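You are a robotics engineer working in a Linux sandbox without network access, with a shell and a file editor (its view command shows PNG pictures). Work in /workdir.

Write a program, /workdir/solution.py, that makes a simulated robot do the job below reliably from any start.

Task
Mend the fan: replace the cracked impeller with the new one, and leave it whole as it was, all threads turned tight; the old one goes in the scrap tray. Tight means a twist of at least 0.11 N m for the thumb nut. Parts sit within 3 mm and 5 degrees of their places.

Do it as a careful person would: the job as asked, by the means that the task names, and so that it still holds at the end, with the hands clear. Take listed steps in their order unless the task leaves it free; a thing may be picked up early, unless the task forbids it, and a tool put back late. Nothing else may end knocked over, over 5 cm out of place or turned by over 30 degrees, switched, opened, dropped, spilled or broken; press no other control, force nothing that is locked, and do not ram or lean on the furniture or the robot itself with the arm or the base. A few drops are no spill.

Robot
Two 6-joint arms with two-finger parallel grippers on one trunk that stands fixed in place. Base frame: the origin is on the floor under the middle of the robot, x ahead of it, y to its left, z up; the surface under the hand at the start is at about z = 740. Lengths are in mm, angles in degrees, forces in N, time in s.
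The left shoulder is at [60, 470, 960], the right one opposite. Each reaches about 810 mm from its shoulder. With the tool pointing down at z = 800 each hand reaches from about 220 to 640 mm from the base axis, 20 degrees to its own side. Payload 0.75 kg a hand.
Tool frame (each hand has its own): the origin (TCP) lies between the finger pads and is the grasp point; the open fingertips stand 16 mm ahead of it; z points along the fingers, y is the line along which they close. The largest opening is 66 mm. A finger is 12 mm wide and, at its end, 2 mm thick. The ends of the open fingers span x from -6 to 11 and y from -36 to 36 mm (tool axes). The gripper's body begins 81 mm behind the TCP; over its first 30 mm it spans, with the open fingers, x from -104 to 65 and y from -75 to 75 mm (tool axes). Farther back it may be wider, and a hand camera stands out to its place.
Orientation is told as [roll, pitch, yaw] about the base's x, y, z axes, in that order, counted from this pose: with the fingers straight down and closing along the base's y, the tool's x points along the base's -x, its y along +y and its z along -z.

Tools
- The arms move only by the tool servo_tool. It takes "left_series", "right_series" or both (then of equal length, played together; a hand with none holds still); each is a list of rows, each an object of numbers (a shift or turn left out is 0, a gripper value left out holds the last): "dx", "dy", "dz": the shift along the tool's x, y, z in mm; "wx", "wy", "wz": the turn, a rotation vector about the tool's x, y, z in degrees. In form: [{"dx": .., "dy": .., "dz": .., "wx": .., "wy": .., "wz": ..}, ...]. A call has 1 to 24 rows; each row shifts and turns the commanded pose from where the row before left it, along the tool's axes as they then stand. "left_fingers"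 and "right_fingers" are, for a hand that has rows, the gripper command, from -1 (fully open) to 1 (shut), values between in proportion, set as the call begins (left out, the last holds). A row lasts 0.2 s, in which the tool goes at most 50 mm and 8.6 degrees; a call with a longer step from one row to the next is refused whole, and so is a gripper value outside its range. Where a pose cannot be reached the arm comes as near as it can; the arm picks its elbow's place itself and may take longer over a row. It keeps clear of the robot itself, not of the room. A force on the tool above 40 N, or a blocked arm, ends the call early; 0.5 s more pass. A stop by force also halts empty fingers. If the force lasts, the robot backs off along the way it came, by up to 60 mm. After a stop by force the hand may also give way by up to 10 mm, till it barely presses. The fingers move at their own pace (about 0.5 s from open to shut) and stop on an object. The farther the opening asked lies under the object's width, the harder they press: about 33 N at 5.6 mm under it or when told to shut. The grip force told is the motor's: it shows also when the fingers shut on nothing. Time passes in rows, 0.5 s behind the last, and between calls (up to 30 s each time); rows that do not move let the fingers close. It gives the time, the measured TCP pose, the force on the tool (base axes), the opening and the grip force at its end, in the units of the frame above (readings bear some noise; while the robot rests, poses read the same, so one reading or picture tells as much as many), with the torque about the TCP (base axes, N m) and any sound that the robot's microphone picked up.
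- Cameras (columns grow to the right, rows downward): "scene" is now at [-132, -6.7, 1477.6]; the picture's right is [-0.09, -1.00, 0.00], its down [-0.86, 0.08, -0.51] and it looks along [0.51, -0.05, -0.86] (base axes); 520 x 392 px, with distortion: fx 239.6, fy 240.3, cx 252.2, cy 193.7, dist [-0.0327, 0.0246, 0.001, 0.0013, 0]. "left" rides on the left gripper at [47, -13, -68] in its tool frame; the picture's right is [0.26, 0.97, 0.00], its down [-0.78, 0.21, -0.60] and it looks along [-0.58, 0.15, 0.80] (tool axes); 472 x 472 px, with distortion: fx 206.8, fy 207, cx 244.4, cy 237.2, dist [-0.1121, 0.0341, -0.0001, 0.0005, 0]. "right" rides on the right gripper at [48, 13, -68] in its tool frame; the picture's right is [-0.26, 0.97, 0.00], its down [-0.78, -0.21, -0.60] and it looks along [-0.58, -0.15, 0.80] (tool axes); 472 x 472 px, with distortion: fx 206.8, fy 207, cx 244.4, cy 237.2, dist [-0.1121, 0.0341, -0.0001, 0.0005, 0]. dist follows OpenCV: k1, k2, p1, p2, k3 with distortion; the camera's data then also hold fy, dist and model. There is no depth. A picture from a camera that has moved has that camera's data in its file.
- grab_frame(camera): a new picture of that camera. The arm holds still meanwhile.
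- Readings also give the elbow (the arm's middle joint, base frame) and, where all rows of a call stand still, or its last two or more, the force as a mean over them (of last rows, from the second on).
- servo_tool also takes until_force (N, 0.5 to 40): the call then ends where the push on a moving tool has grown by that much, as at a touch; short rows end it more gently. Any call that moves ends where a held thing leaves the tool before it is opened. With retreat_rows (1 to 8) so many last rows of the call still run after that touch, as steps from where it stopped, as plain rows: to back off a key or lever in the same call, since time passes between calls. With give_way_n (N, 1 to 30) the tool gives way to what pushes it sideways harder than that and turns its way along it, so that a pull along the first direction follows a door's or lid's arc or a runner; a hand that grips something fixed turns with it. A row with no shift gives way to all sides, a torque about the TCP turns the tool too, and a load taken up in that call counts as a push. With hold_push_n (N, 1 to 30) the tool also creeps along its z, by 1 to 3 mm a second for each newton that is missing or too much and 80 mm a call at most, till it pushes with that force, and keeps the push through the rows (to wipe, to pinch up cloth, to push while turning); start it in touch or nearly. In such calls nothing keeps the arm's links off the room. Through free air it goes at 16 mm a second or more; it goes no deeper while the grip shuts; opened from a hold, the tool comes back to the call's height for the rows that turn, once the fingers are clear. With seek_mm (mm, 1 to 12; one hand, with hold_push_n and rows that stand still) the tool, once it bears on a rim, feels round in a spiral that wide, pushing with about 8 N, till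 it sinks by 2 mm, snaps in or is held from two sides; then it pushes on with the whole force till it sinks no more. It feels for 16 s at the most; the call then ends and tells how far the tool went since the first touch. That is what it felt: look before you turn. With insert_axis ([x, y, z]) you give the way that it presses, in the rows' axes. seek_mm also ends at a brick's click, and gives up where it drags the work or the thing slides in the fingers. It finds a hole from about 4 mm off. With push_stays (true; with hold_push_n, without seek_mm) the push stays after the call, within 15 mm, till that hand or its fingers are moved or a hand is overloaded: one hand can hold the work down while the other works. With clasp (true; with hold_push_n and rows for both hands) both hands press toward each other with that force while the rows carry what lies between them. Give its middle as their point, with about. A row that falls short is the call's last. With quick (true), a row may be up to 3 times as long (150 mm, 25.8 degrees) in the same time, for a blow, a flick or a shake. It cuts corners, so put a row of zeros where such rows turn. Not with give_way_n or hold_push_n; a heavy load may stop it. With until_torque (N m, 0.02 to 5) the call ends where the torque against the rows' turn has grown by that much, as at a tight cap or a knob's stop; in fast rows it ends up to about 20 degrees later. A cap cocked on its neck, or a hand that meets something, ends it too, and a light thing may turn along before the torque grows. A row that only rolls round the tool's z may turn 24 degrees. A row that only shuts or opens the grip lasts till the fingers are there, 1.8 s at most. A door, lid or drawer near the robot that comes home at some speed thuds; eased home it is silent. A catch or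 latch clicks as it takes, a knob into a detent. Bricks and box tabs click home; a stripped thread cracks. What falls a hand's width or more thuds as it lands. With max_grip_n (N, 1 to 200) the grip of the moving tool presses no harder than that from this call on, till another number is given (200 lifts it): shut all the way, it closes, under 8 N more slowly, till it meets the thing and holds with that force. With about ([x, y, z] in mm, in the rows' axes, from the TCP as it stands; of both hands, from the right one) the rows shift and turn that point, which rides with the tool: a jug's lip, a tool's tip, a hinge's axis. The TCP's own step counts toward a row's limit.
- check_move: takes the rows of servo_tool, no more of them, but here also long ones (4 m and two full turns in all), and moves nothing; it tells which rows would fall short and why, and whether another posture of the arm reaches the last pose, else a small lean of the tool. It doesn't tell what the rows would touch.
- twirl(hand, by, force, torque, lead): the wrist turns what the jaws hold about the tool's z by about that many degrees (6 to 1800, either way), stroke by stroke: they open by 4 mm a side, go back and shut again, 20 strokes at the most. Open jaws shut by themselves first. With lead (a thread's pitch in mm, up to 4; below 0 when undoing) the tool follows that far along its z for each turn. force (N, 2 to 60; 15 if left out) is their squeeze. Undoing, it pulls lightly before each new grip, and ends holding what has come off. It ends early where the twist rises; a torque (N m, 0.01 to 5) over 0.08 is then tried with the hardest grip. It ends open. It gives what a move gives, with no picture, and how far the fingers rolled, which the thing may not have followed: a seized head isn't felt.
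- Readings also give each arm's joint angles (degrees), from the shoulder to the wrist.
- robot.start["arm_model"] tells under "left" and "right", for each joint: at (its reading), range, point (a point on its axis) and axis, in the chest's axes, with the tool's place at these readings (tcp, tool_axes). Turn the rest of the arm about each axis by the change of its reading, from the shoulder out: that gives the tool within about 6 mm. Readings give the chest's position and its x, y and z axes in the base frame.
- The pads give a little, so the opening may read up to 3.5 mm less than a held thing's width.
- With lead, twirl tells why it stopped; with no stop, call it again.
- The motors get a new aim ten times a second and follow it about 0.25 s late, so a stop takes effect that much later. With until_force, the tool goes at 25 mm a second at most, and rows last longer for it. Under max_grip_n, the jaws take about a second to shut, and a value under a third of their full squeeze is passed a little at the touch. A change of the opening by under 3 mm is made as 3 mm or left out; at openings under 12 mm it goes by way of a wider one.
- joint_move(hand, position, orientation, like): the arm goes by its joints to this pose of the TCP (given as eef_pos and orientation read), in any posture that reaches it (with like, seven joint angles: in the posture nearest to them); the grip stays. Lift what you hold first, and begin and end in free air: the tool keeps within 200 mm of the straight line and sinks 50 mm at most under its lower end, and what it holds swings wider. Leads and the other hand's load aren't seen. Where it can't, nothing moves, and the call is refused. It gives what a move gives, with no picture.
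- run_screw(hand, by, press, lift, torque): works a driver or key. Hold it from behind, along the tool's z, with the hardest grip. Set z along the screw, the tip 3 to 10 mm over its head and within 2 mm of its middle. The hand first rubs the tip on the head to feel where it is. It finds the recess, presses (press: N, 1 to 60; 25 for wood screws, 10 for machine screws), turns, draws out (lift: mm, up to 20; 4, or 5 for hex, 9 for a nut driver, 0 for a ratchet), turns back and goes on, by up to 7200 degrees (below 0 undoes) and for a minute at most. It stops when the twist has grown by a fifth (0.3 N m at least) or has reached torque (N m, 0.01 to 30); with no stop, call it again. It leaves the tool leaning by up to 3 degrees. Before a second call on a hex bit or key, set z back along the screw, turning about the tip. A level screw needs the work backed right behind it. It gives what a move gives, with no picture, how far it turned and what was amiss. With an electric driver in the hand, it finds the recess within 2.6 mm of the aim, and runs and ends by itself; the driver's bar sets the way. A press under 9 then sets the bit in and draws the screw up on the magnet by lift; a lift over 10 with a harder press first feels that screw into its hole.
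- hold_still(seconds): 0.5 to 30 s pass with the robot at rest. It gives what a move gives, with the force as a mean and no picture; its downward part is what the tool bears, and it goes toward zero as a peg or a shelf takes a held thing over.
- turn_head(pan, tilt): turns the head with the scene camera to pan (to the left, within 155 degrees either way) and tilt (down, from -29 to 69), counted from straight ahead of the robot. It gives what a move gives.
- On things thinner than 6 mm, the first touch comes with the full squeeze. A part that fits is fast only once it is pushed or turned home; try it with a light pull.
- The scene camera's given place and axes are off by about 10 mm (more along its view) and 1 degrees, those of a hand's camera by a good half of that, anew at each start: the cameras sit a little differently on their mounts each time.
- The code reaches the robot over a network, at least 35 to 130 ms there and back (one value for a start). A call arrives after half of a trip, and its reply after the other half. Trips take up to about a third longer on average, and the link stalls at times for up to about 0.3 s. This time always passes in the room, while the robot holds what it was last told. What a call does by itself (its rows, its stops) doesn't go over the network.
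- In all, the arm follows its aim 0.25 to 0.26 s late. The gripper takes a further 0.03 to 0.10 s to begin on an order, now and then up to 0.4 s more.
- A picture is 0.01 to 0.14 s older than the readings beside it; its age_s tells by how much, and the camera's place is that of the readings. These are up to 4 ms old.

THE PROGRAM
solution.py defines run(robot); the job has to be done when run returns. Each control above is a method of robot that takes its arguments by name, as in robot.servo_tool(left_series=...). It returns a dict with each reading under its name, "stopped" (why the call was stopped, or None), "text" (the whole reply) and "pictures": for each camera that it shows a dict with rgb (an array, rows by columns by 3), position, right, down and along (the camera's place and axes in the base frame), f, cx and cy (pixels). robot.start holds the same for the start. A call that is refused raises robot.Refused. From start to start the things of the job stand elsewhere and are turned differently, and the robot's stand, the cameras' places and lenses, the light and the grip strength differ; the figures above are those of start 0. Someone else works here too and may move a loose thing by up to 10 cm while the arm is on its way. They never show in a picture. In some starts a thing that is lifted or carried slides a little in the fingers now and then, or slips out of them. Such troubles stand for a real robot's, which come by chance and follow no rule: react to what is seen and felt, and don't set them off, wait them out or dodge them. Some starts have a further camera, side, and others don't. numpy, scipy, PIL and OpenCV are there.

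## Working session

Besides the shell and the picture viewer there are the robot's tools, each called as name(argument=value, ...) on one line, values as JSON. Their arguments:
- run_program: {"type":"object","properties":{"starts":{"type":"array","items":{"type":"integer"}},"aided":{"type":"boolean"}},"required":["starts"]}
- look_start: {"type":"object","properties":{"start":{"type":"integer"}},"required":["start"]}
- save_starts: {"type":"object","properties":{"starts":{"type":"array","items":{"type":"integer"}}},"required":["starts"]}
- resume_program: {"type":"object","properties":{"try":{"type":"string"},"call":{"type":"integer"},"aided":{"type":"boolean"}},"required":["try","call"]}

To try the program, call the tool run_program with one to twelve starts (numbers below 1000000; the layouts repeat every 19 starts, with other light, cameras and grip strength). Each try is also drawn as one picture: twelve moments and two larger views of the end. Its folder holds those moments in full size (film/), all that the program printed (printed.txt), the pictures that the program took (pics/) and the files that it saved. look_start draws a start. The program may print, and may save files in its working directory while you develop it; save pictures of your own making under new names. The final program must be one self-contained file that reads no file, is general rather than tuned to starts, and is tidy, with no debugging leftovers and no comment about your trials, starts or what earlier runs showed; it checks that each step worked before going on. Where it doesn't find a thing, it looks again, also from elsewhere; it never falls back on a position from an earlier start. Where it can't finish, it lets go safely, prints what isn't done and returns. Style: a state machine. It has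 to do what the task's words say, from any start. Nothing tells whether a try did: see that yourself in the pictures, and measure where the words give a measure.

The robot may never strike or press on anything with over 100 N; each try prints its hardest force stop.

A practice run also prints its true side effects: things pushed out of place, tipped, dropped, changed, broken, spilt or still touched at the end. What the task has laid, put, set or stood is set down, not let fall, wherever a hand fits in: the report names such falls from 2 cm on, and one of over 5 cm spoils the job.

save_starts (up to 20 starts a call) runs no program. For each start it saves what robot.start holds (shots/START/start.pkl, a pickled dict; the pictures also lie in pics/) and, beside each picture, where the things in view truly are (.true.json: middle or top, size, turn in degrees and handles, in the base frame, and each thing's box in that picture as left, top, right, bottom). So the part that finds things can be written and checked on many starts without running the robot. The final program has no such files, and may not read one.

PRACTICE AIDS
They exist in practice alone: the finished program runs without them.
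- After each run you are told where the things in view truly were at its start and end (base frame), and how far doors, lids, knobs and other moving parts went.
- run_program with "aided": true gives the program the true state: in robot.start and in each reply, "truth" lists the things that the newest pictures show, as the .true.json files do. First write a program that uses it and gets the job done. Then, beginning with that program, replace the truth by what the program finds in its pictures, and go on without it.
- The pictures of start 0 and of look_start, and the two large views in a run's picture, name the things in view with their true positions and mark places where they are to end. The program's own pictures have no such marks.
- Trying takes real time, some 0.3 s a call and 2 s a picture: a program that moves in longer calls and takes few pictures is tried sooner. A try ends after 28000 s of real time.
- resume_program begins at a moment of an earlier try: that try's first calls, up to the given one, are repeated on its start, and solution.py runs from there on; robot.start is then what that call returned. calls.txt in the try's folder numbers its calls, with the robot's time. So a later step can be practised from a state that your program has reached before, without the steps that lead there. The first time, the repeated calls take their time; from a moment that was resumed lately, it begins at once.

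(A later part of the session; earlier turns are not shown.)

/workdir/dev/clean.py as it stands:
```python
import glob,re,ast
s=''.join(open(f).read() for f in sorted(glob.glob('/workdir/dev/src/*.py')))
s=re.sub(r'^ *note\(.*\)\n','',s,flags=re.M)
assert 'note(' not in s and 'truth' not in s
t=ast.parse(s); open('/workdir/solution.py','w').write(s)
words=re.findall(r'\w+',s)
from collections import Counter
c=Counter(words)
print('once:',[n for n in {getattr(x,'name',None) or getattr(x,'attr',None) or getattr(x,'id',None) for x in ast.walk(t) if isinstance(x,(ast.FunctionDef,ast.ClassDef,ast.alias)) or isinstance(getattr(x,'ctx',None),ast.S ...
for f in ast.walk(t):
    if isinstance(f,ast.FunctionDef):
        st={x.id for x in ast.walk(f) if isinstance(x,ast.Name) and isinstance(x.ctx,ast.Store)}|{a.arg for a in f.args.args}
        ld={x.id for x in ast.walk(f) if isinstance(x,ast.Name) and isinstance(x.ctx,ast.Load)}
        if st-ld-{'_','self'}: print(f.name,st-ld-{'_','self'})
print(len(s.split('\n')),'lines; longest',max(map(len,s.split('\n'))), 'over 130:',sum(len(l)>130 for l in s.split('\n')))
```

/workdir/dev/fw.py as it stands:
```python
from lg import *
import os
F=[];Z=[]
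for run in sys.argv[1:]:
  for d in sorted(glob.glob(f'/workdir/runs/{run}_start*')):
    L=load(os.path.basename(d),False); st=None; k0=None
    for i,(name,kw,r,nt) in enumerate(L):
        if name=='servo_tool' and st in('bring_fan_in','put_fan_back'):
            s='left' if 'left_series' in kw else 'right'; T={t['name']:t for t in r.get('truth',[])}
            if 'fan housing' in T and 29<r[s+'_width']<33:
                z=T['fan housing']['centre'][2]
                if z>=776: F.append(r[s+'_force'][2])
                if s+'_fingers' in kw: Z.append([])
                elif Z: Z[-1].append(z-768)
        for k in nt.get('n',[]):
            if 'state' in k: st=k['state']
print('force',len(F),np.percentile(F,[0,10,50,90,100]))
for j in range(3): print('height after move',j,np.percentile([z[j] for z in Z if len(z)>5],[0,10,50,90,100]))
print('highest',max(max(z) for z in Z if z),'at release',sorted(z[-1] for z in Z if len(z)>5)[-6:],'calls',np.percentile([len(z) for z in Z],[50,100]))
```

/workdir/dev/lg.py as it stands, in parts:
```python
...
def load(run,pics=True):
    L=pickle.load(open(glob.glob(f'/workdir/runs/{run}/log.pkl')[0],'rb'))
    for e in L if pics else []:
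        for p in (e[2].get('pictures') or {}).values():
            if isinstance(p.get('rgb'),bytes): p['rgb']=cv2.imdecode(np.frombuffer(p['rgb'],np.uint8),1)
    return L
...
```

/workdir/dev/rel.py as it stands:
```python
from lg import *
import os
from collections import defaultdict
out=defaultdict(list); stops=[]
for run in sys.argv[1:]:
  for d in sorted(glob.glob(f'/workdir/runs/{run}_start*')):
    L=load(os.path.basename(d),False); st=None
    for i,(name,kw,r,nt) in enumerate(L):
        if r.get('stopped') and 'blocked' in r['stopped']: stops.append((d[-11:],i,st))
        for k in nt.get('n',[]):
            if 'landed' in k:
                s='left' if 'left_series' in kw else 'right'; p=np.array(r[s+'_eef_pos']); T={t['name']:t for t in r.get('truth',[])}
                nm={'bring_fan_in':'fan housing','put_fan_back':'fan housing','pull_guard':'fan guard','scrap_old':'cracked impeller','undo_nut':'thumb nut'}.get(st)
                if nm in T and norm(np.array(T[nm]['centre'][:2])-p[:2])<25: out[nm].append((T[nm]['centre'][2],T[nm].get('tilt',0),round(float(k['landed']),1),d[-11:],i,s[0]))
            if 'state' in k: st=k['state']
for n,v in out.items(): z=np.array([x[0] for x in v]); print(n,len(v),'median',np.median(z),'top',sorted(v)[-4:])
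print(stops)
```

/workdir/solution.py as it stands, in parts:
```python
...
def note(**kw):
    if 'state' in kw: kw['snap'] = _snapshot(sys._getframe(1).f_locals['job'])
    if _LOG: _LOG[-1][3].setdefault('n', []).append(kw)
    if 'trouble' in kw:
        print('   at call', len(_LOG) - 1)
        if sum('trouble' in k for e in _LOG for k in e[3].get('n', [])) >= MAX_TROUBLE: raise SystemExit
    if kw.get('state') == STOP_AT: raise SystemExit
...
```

```bash
cd /workdir/dev; python3 fw.py 032; python3 rel.py 032 | head -1; python3 lg.py 032_start77 21 34 a housing | sed 's/ y-*[0-9.]*)/)/g; s/using:[0-9-]*,[0-9-]*,//; s/,y[-0-9]*//' | cut -c1-230; python3 - <<'E'
from lg import *
L=load('032_start77',False); print(L[26][2]['stopped']); print(np.round([list(r.values()) for r in L[26][1]['right_series']],1))
E
```

```text
force 123 [-9.  -6.4 -5.4 -4.4 -3.2]
height after move 0 [ 5.  6. 10. 14. 15.]
height after move 1 [ 0.   3.  13.  21.2 24. ]
height after move 2 [ 0.   3.2 13.  24.  35. ]
highest 35.0 at release [0.0, 0.0, 0.0, 1.0, 2.0, 2.0] calls [18. 30.]
fan housing 16 median 768.0 top [(768.0, 0, 0.5, '032_start75', 73, 'l'), (768.0, 0, 0.5, '032_start86', 599, 'r'), (768.0, 0, 0.6, '032_start85', 602, 'l'), (768.0, 0, 2.1, '032_start89', 36, 'l')]
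21 r6 F[ 0.5  0.7 -0.3] w51.9 goal=(459.7 -31.2 832.7) pose=(460.4 -30.9 831.8)   768,t0
22 R share=0.84 obj=(459.0 -32.0 740.0) 768,t0
23 r4 [471.8 -31.5 831.9] F[4.  5.  2.2] w30.6    768,t0
24 r9 F[ 8.5  8.5 -6.2] w30.6 resync=(right [ 9.5  3.3 13.  -0.2  2.2 -0.5]) goal=(460.0 -31.0 848.0) pose=(459.7 -31.7 839.4)   775,t0
25 r10 F[  9.5  10.5 -10.9] w30.6 resync=(right [ 4.8 -6.1 14.5  0.7  1.7  1.1]) goal=(411.1 -59.3 846.0) pose=(418.6 -60.8 832.6)   768,t0
26 r7 [426.7 -58.6 832.3] F[-0.9 -1.7 -2.8] w30.6 resync=(right [ 0.2 -1.  17.4  0.4  0.1  0. ]) resync=(left [-0.6  0.9 -1.1 -0.3 -0.3 -0.2]) trouble=stopped in row 6 (right hand): the arm was blocked state=bring_fan_in  stopped 
27 r6 F[-1.6 -1.2  0.5] w30.6 goal=(415.3 -59.5 828.9) pose=(415.5 -59.5 831.9)   768,t0
28 r6 F[-2.4 -3.5  5.3] w30.6 goal=(415.3 -59.5 825.9) pose=(415.6 -59.5 831.8)   768,t0
29 r6 F[-2.8 -0.4  5.2] w30.6 goal=(415.3 -59.5 825.9) pose=(415.7 -59.5 831.8)   768,t0
30 r6 F[-2.7 -4.8  1.5] w30.6 goal=(415.3 -59.5 825.9) pose=(415.7 -59.5 831.8)   768,t0
31 r3 [427.  -58.5 832.3] F[ 0.2 -0.1  3. ] w30.6    768,t0
32 r3 [426.9 -58.4 832.3] F[0.9 1.  1.1] w30.6    768,t0
33 r4 [427.  -58.6 832.3] F[ 1.4  1.8 -0.6] w48.4    768,t0
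34 r3 [426.9 -58.6 832.3] F[ 0.2  1.2 -0.7] w48.4    768,t0
stopped in row 6 (right hand): the arm was blocked; the commanded pose is now the measured one
[[-1.8  1.7 -6.9 -0.3 -0.7 -0.3]
 [-1.8  1.7 -6.9 -0.3 -0.7 -0.3]
 [ 1.4  2.4 -7.1 -0.2  0.  -0.4]
 [ 0.  -0.   0.   0.  -0.   0. ]
 [ 0.  -0.   0.   0.  -0.   0. ]
 [ 0.  -0.   0.   0.  -0.   0. ]
 [ 1.2 -0.5  6.4  0.2  0.5  0.1]]
```

```bash
cd /workdir/dev; diff -r src src_032 && python3 clean.py && cp ../solution.py clean_033.py; grep -c "note(\|truth\|pickle\|open(" ../solution.py; tail -24 ../solution.py; python3 -c "
import importlib.util as u; s=u.spec_from_file_location('s','/workdir/solution.py'); m=u.module_from_spec(s); s.loader.exec_module(m); print('imports ok')"; rm -rf /workdir/__pycache__
```

```text
once: []
1717 lines; longest 129 over 130: 0
0
            elif arm.load or arm.pose[2, 3] < CLEAR_Z:
                self.let_go(arm, lost=True)


def run(robot):
    job = Job(robot)
    order = [job.look_around, job.bring_fan_in, job.pull_guard, job.undo_nut, job.scrap_old,
             job.fit_new, job.do_up_nut, job.fit_guard, job.put_fan_back, job.stand_clear]
    state, failures, troubled = order[0], Counter(), False
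    while state and failures[state] < MOST_FAILURES:
        try:
            if troubled:
                job.free_hands()
                job.retrieve()
            state, troubled = state(), False
        except (Trouble, robot.Refused) as trouble:
            print('%s: %s' % (state.__name__, trouble))
            failures[state] += 1
            troubled = True
    if state:
        print('not done: ' + ', '.join(step.__name__.replace('_', ' ') for step in order[order.index(state):]))
        for last_step in (job.free_hands, job.free_hands, job.stand_clear):
            with suppress(Trouble, robot.Refused):
                last_step()
imports ok
```

run_program(starts=[125,126,127,128,129,130,131,132,133,134], aided=false)

```text
start 125: the program ran to its end; ended at 1161 s after 589 calls; force stops 1, the hardest at 40 N; side effects: none; picture: runs/033_start125/film.png
truly, at the start (base frame, mm): fan housing middle [400.0, -93.0, 768.0], turned -115.0 degrees; new impeller middle [437.0, -385.0, 756.0], turned 4.0 degrees; thumb nut middle [400.0, -93.0, 797.0], turned -115.0 degrees; fan guard middle [400.0, -93.0, 801.0], turned -115.0 degrees; cracked impeller middle [400.0, -94.0, 774.0], turned -115.0 degrees; fan scrap top [563.0, 350.0, 744.0], turned -92.0 degrees; scrap tray middle [563.0, 350.0, 752.0], turned -92.0 degrees
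truly, at the end (base frame, mm): fan housing middle [400.0, -99.0, 768.0], turned -118.0 degrees; new impeller middle [402.0, -98.0, 774.0], turned 24.0 degrees; thumb nut middle [400.0, -99.0, 797.0], turned 46.0 degrees; fan guard middle [400.0, -99.0, 801.0], turned -117.0 degrees; cracked impeller middle [573.0, 353.0, 760.0], turned -51.0 degrees; fan scrap top [563.0, 350.0, 744.0], turned -92.0 degrees; scrap tray middle [563.0, 350.0, 752.0], turned -92.0 degrees
do_up_nut: the thumb nut does not sit on the shaft as it should

start 126: the program ran to its end; ended at 1045 s after 536 calls; force stops 0; side effects: none; picture: runs/033_start126/film.png
truly, at the start (base frame, mm): fan housing middle [374.0, -190.0, 768.0], turned -81.0 degrees; new impeller middle [568.0, -211.0, 756.0], turned -98.0 degrees; thumb nut middle [374.0, -190.0, 797.0], turned -81.0 degrees; fan guard middle [374.0, -190.0, 801.0], turned -81.0 degrees; cracked impeller middle [374.0, -192.0, 774.0], turned -81.0 degrees; fan scrap top [548.0, 204.0, 744.0], turned -72.0 degrees; scrap tray middle [548.0, 204.0, 752.0], turned -72.0 degrees
truly, at the end (base frame, mm): fan housing middle [373.0, -192.0, 768.0], turned -82.0 degrees; new impeller middle [373.0, -193.0, 774.0], turned -68.0 degrees; fan guard middle [373.0, -192.0, 801.0], turned -81.0 degrees; cracked impeller middle [552.0, 194.0, 760.0], turned -54.0 degrees; fan scrap top [548.0, 204.0, 744.0], turned -72.0 degrees; scrap tray middle [548.0, 204.0, 752.0], turned -72.0 degrees

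start 127: the program ran to its end; ended at 1043 s after 552 calls; force stops 0; side effects: none; picture: runs/033_start127/film.png
truly, at the start (base frame, mm): fan housing middle [439.0, 70.0, 768.0], turned -30.0 degrees; new impeller middle [431.0, -270.0, 756.0], turned -119.0 degrees; thumb nut middle [439.0, 70.0, 797.0], turned -30.0 degrees; fan guard middle [439.0, 70.0, 801.0], turned -30.0 degrees; cracked impeller middle [441.0, 70.0, 774.0], turned -30.0 degrees; fan scrap top [333.0, 370.0, 744.0], turned -119.0 degrees; scrap tray middle [333.0, 370.0, 752.0], turned -119.0 degrees
truly, at the end (base frame, mm): fan housing middle [437.0, 67.0, 768.0], turned -31.0 degrees; new impeller middle [437.0, 66.0, 774.0], turned -98.0 degrees; fan guard middle [437.0, 67.0, 801.0], turned -31.0 degrees; cracked impeller middle [337.0, 375.0, 760.0], turned 7.0 degrees; fan scrap top [333.0, 370.0, 744.0], turned -119.0 degrees; scrap tray middle [333.0, 370.0, 752.0], turned -119.0 degrees

start 128: the program ran to its end; ended at 1118 s after 568 calls; force stops 1, the hardest at 40 N; side effects: none; picture: runs/033_start128/film.png
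truly, at the start (base frame, mm): fan housing middle [454.0, -349.0, 768.0], turned -154.0 degrees; new impeller middle [693.0, -312.0, 756.0], turned 90.0 degrees; fan guard middle [454.0, -349.0, 801.0], turned -154.0 degrees; cracked impeller middle [452.0, -349.0, 774.0], turned -154.0 degrees; fan scrap top [602.0, 185.0, 744.0], turned -85.0 degrees; scrap tray middle [602.0, 185.0, 752.0], turned -85.0 degrees
truly, at the end (base frame, mm): fan housing middle [449.0, -341.0, 768.0], turned -151.0 degrees; new impeller middle [447.0, -341.0, 774.0], turned 162.0 degrees; thumb nut middle [449.0, -341.0, 797.0], turned -14.0 degrees; fan guard middle [449.0, -341.0, 801.0], turned -152.0 degrees; cracked impeller middle [606.0, 179.0, 760.0], turned -174.0 degrees; fan scrap top [602.0, 185.0, 744.0], turned -85.0 degrees; scrap tray middle [602.0, 185.0, 752.0], turned -85.0 degrees

start 129: the program ran to its end; ended at 1137 s after 614 calls; force stops 0; side effects: none; picture: runs/033_start129/film.png
truly, at the start (base frame, mm): fan housing middle [426.0, 72.0, 768.0], turned -26.0 degrees; new impeller middle [539.0, -150.0, 756.0], turned 101.0 degrees; thumb nut middle [426.0, 72.0, 797.0], turned -26.0 degrees; fan guard middle [426.0, 72.0, 801.0], turned -26.0 degrees; cracked impeller middle [427.0, 72.0, 774.0], turned -26.0 degrees; fan scrap top [580.0, 411.0, 744.0], turned -107.0 degrees; scrap tray middle [580.0, 411.0, 752.0], turned -107.0 degrees
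truly, at the end (base frame, mm): fan housing middle [424.0, 73.0, 768.0], turned -27.0 degrees; new impeller middle [423.0, 75.0, 774.0], turned 116.0 degrees; fan guard middle [424.0, 73.0, 801.0], turned -27.0 degrees; cracked impeller middle [580.0, 412.0, 760.0], turned 25.0 degrees; fan scrap top [580.0, 411.0, 744.0], turned -107.0 degrees; scrap tray middle [580.0, 411.0, 752.0], turned -107.0 degrees

start 130: the program ran to its end; ended at 1131 s after 591 calls; force stops 0; side effects: none; picture: runs/033_start130/film.png
truly, at the start (base frame, mm): fan housing middle [411.0, 90.0, 768.0], turned -85.0 degrees; new impeller middle [419.0, -212.0, 756.0], turned -15.0 degrees; thumb nut middle [411.0, 90.0, 797.0], turned -85.0 degrees; fan guard middle [411.0, 90.0, 801.0], turned -85.0 degrees; cracked impeller middle [412.0, 89.0, 774.0], turned -85.0 degrees; fan scrap top [319.0, 452.0, 744.0], turned -123.0 degrees; scrap tray middle [319.0, 452.0, 752.0], turned -123.0 degrees
truly, at the end (base frame, mm): fan housing middle [411.0, 96.0, 768.0], turned -80.0 degrees; new impeller middle [413.0, 96.0, 774.0], turned 8.0 degrees; fan guard middle [411.0, 96.0, 801.0], turned -80.0 degrees; cracked impeller middle [321.0, 456.0, 760.0], turned -28.0 degrees; fan scrap top [319.0, 452.0, 744.0], turned -123.0 degrees; scrap tray middle [319.0, 452.0, 752.0], turned -123.0 degrees
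fit_new: the new impeller is not where it was

start 131: the program ran to its end; ended at 1125 s after 579 calls; force stops 0; side effects: none; picture: runs/033_start131/film.png
truly, at the start (base frame, mm): fan housing middle [427.0, -79.0, 768.0], turned -122.0 degrees; new impeller middle [442.0, -333.0, 756.0], turned -100.0 degrees; fan guard middle [427.0, -79.0, 801.0], turned -122.0 degrees; cracked impeller middle [426.0, -81.0, 774.0], turned -122.0 degrees; fan scrap top [366.0, 198.0, 744.0], turned -72.0 degrees; scrap tray middle [366.0, 198.0, 752.0], turned -72.0 degrees
truly, at the end (base frame, mm): fan housing middle [420.0, -70.0, 768.0], turned -122.0 degrees; new impeller middle [421.0, -71.0, 774.0], turned -88.0 degrees; thumb nut middle [420.0, -70.0, 797.0], turned 21.0 degrees; fan guard middle [420.0, -70.0, 801.0], turned -122.0 degrees; cracked impeller middle [365.0, 199.0, 760.0], turned -85.0 degrees; fan scrap top [366.0, 198.0, 744.0], turned -72.0 degrees; scrap tray middle [366.0, 198.0, 752.0], turned -72.0 degrees
fit_guard: the guard does not sit in the fingers as it should

start 132: the program ran to its end; ended at 1148 s after 587 calls; force stops 0; side effects: none; picture: runs/033_start132/film.png
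truly, at the start (base frame, mm): fan housing middle [393.0, 106.0, 768.0], turned -54.0 degrees; new impeller middle [503.0, -133.0, 756.0], turned -84.0 degrees; thumb nut middle [393.0, 106.0, 797.0], turned -54.0 degrees; fan guard middle [393.0, 106.0, 801.0], turned -54.0 degrees; cracked impeller middle [394.0, 105.0, 774.0], turned -54.0 degrees; fan scrap top [511.0, 441.0, 744.0], turned -94.0 degrees; scrap tray middle [511.0, 441.0, 752.0], turned -94.0 degrees
truly, at the end (base frame, mm): fan housing middle [395.0, 104.0, 768.0], turned -52.0 degrees; new impeller middle [395.0, 103.0, 774.0], turned -87.0 degrees; fan guard middle [395.0, 104.0, 801.0], turned -52.0 degrees; cracked impeller middle [519.0, 443.0, 760.0], turned 20.0 degrees; fan scrap top [511.0, 441.0, 744.0], turned -94.0 degrees; scrap tray middle [511.0, 441.0, 752.0], turned -94.0 degrees

start 133: the program ran to its end; ended at 1002 s after 531 calls; force stops 0; side effects: none; picture: runs/033_start133/film.png
truly, at the start (base frame, mm): fan housing middle [441.0, -162.0, 768.0], turned -146.0 degrees; new impeller middle [499.0, -401.0, 756.0], turned -47.0 degrees; thumb nut middle [441.0, -162.0, 797.0], turned -146.0 degrees; fan guard middle [441.0, -162.0, 801.0], turned -146.0 degrees; cracked impeller middle [440.0, -163.0, 774.0], turned -146.0 degrees; fan scrap top [470.0, 188.0, 744.0], turned -116.0 degrees; scrap tray middle [470.0, 188.0, 752.0], turned -116.0 degrees
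truly, at the end (base frame, mm): fan housing middle [436.0, -165.0, 768.0], turned -147.0 degrees; new impeller middle [437.0, -164.0, 774.0], turned 40.0 degrees; fan guard middle [436.0, -165.0, 801.0], turned -148.0 degrees; cracked impeller middle [459.0, 182.0, 760.0], turned 179.0 degrees; fan scrap top [470.0, 188.0, 744.0], turned -116.0 degrees; scrap tray middle [470.0, 188.0, 752.0], turned -116.0 degrees

start 134: the program ran to its end; ended at 1044 s after 522 calls; force stops 0; side effects: none; picture: runs/033_start134/film.png
truly, at the start (base frame, mm): fan housing middle [473.0, -42.0, 768.0], turned -67.0 degrees; new impeller middle [517.0, -302.0, 756.0], turned 33.0 degrees; fan guard middle [473.0, -42.0, 801.0], turned -67.0 degrees; cracked impeller middle [474.0, -44.0, 774.0], turned -67.0 degrees; fan scrap top [384.0, 333.0, 744.0], turned -124.0 degrees; scrap tray middle [384.0, 333.0, 752.0], turned -124.0 degrees
truly, at the end (base frame, mm): fan housing middle [463.0, -32.0, 768.0], turned -68.0 degrees; new impeller middle [463.0, -31.0, 774.0], turned 79.0 degrees; thumb nut middle [463.0, -32.0, 797.0], turned 87.0 degrees; fan guard middle [463.0, -32.0, 801.0], turned -68.0 degrees; cracked impeller middle [389.0, 324.0, 760.0], turned -46.0 degrees; fan scrap top [384.0, 333.0, 744.0], turned -124.0 degrees; scrap tray middle [384.0, 333.0, 752.0], turned -124.0 degrees
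```

```bash
cd /workdir/dev; cat > nm.py <<'E'
# last close view of the nut (before the guard is fetched) of clean runs -> /tmp/m.png
import sys,glob,json,cv2,numpy as np
def pics(d): return sorted(glob.glob(d+'/pics/*_right.json'),key=lambda f:int(f.split('/')[-1].split('_')[0]))
def tile(f,label):
    im=cv2.imread(f[:-5]+'.png'); im=(255*(im/255.)**0.75).astype(np.uint8)[60:320,110:370]
    cv2.putText(im,label+' '+f.split('/')[-1][:3],(5,20),0,0.6,(0,255,255),2); return im
def blue(f):
    im=cv2.imread(f[:-5]+'.png').astype(int)[60:320,110:370]; return (im[...,0]>1.35*im[...,2]+10).mean()
ims=[]
for d in sorted(glob.glob(f'/workdir/runs/{sys.argv[1]}_start*')):
    fs=pics(d); pos=np.array([json.load(open(f))['position'] for f in fs])
    k=max(i for i in range(len(fs)-1) if pos[i,2]<872 and blue(fs[i])>0.1 and 25<pos[i+1,2]-pos[i,2]<45 and np.linalg.norm(pos[i+1,:2]-pos[i,:2])<100)+1
    ims.append(tile(fs[k],d.split('start')[-1]))
while len(ims)%5: ims.append(ims[0]*0)
cv2.imwrite('/tmp/m.png',np.vstack([np.hstack(ims[i:i+5]) for i in range(0,len(ims),5)]))
E
python3 nm.py 033; python3 - <<'E'
import glob,json,numpy as np
for s,a in ((125,-34),(131,-22)):
    fs=sorted(glob.glob(f'/workdir/runs/033_start{s}/pics/*_right.json'),key=lambda f:int(f.split('/')[-1].split('_')[0]))
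    print(s,' '.join(f.split('/')[-1][:3]+':'+','.join(str(int(v)) for v in json.load(open(f))['position']) for f in fs[a:]))
E
```

```text
125 312:380,-381,925 315:386,-382,878 322:387,-381,845 329:340,-90,916 332:342,-97,907 366:343,-95,897 388:307,-280,907 392:305,-279,860 397:305,-279,829 404:342,-98,899 407:431,-69,893 427:430,-67,884 442:427,-90,936 444:378,-21,940 446:342,-97,936 471:430,-71,938 475:431,-72,899 480:432,-71,885 492:431,-70,884 501:432,-71,881 509:431,-72,881 518:430,-72,882 533:430,-71,881 556:344,-39,915 566:506,-253,948 569:505,-248,901 574:507,-250,870 586:341,-99,939 590:339,-98,915 610:339,-98,982 612:339,-99,982 615:340,-97,935 621:338,-98,900 647:356,-121,983
131 401:462,-50,894 426:462,-50,885 438:461,-50,886 448:461,-50,884 458:461,-50,881 469:461,-50,880 481:461,-51,882 508:370,-28,907 518:548,-405,947 521:548,-406,900 527:547,-407,865 535:382,-88,938 554:339,-292,947 557:337,-292,898 563:338,-293,866 569:376,-82,938 571:346,-49,914 598:349,-50,980 600:350,-51,980 603:350,-52,935 609:350,-50,899 637:375,-89,979Traceback (most recent call last):
  File "/workdir/dev/nm.py", line 12, in <module>
    k=max(i for i in range(len(fs)-1) if pos[i,2]<872 and blue(fs[i])>0.1 and 25<pos[i+1,2]-pos[i,2]<45 and np.linalg.norm(pos[i+1,:2]-pos[i,:2])<100)+1
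      ~~~^^^^^^^^^^^^^^^^^^^^^^^^^^^^^^^^^^^^^^^^^^^^^^^^^^^^^^^^^^^^^^^^^^^^^^^^^^^^^^^^^^^^^^^^^^^^^^^^^^^^^^^^^^^^^^^^^^^^^^^^^^^^^^^^^^^^^^^^^^^^^
ValueError: max() iterable argument is empty
```

View /tmp/m.png

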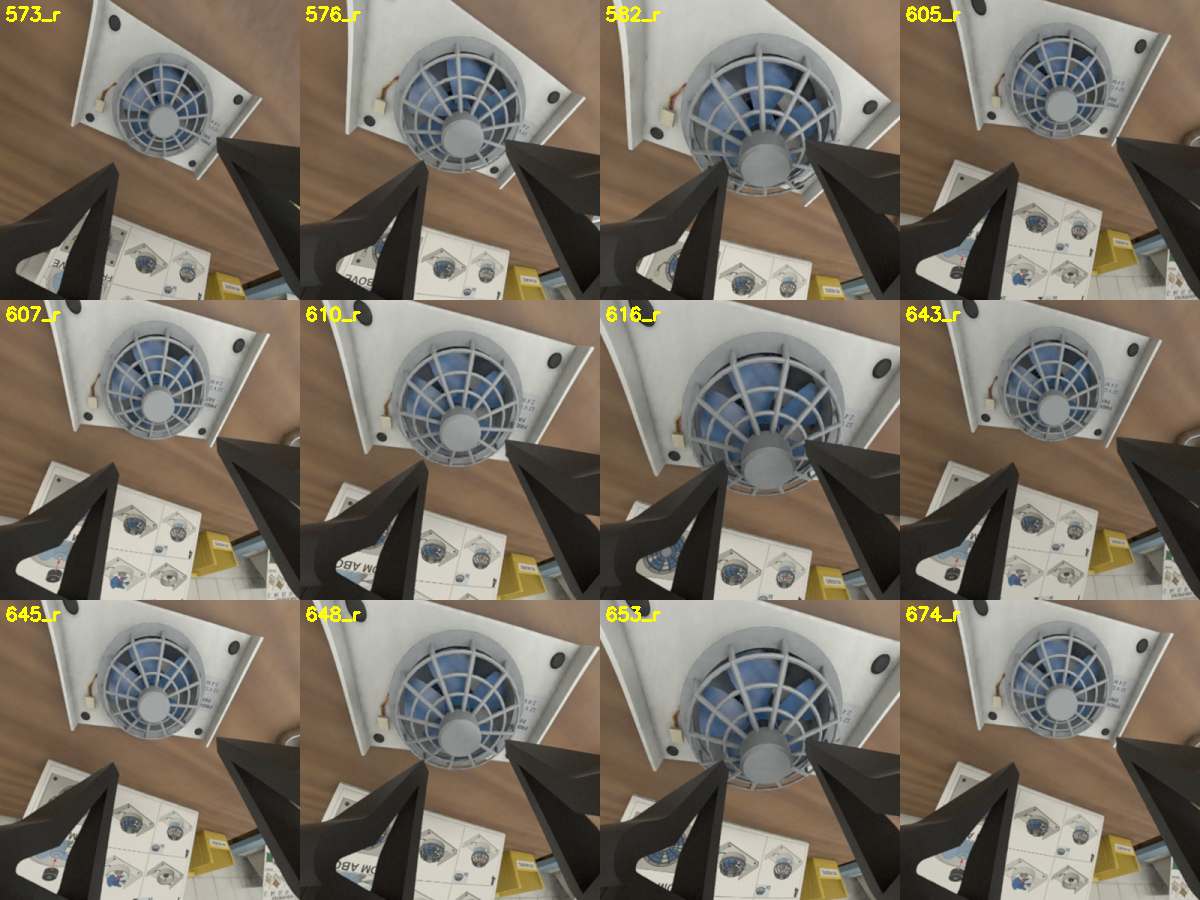

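```bash
cd /workdir/dev; sed -i 's/pos\[i,2\]<872/pos[i,2]<892/; s/25<pos\[i+1,2\]-pos\[i,2\]<45/15<pos[i+1,2]-pos[i,2]<45/; s/^while len(ims)%5/for a in sys.argv[2:]: s,n=a.split(":"); ims.append(tile(f"\/workdir\/runs\/{sys.argv[1]}_start{s}\/pics\/{n}_right.json",s+" retry"))\nwhile len(ims)%5/' nm.py; python3 nm.py 033 125:427 125:480 131:527 131:535 131:569
```

```text
Traceback (most recent call last):
  File "/workdir/dev/nm.py", line 12, in <module>
    k=max(i for i in range(len(fs)-1) if pos[i,2]<892 and blue(fs[i])>0.1 and 15<pos[i+1,2]-pos[i,2]<45 and np.linalg.norm(pos[i+1,:2]-pos[i,:2])<100)+1
      ~~~^^^^^^^^^^^^^^^^^^^^^^^^^^^^^^^^^^^^^^^^^^^^^^^^^^^^^^^^^^^^^^^^^^^^^^^^^^^^^^^^^^^^^^^^^^^^^^^^^^^^^^^^^^^^^^^^^^^^^^^^^^^^^^^^^^^^^^^^^^^^^
ValueError: max() iterable argument is empty
```

View /tmp/m.png

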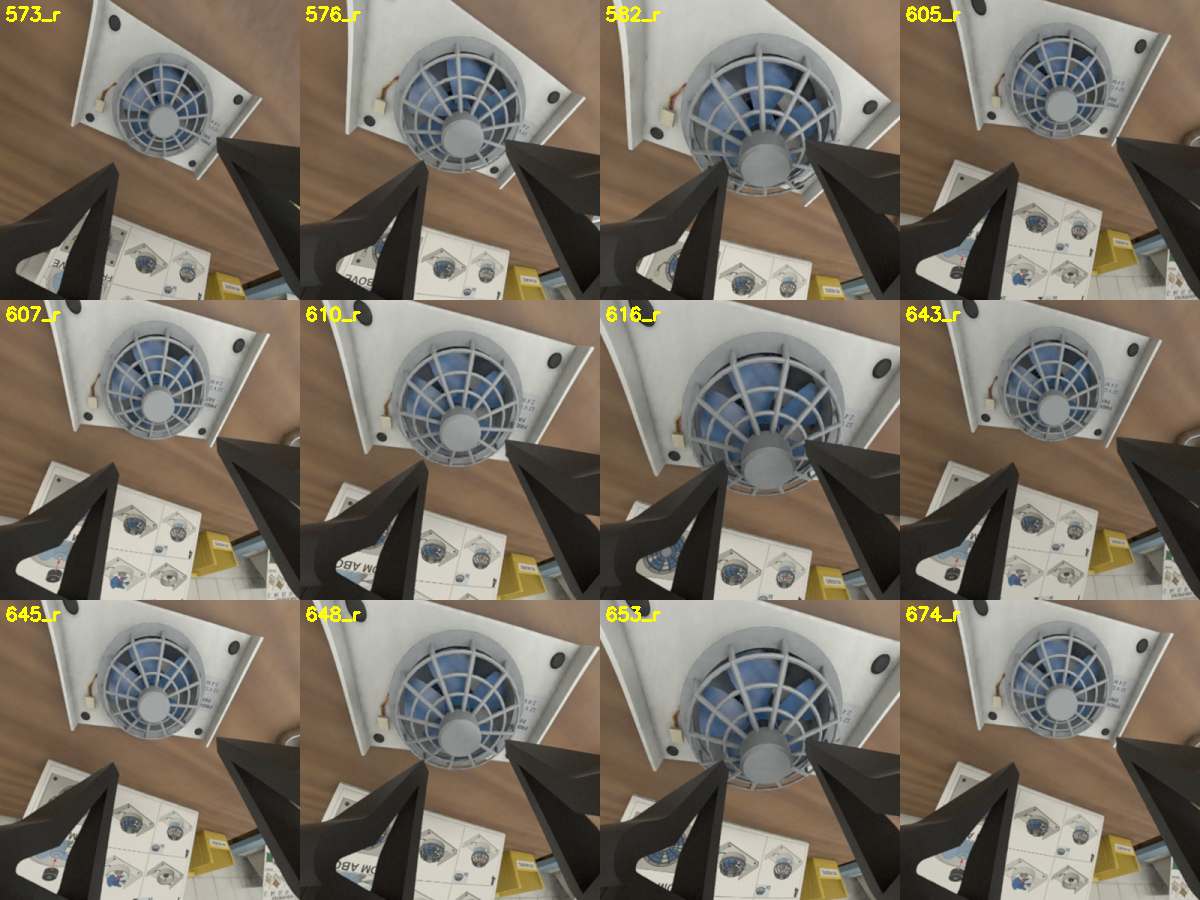

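```bash
cd /workdir/dev; rm -f /tmp/m.png; sed -i 's/^    k=max(i for.*/    near=lambda i: np.linalg.norm(pos[i]-pos[i-1])<8\n    k=max(i for i in range(2,len(fs)-1) if near(i) and near(i-1) and pos[i,2]<900)+1/' nm.py; python3 nm.py 033 125:427 125:480 131:527 131:535 131:569 && ls -la /tmp/m.png
```

```text
-rw-r--r-- 1 agent agent 1603562 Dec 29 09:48 /tmp/m.png
```

View /tmp/m.png

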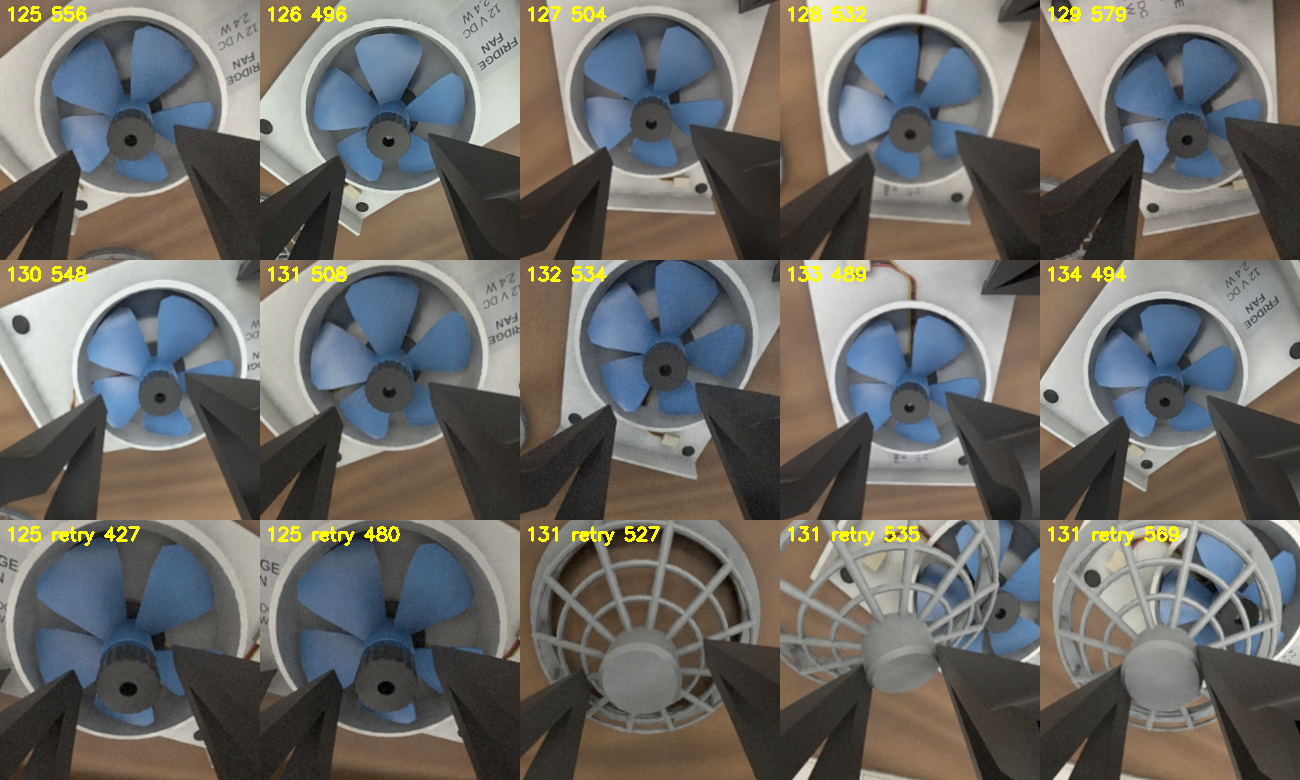

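```bash
cd /workdir && cmp solution.py dev/clean_033.py && echo same && wc -l solution.py && python3 -m py_compile solution.py && echo compiled && grep -n -i -E "truth|open\(|pickle|imwrite|\.save\(|debug|TODO" solution.py | head
```

```text
same
1716 solution.py
compiled
```

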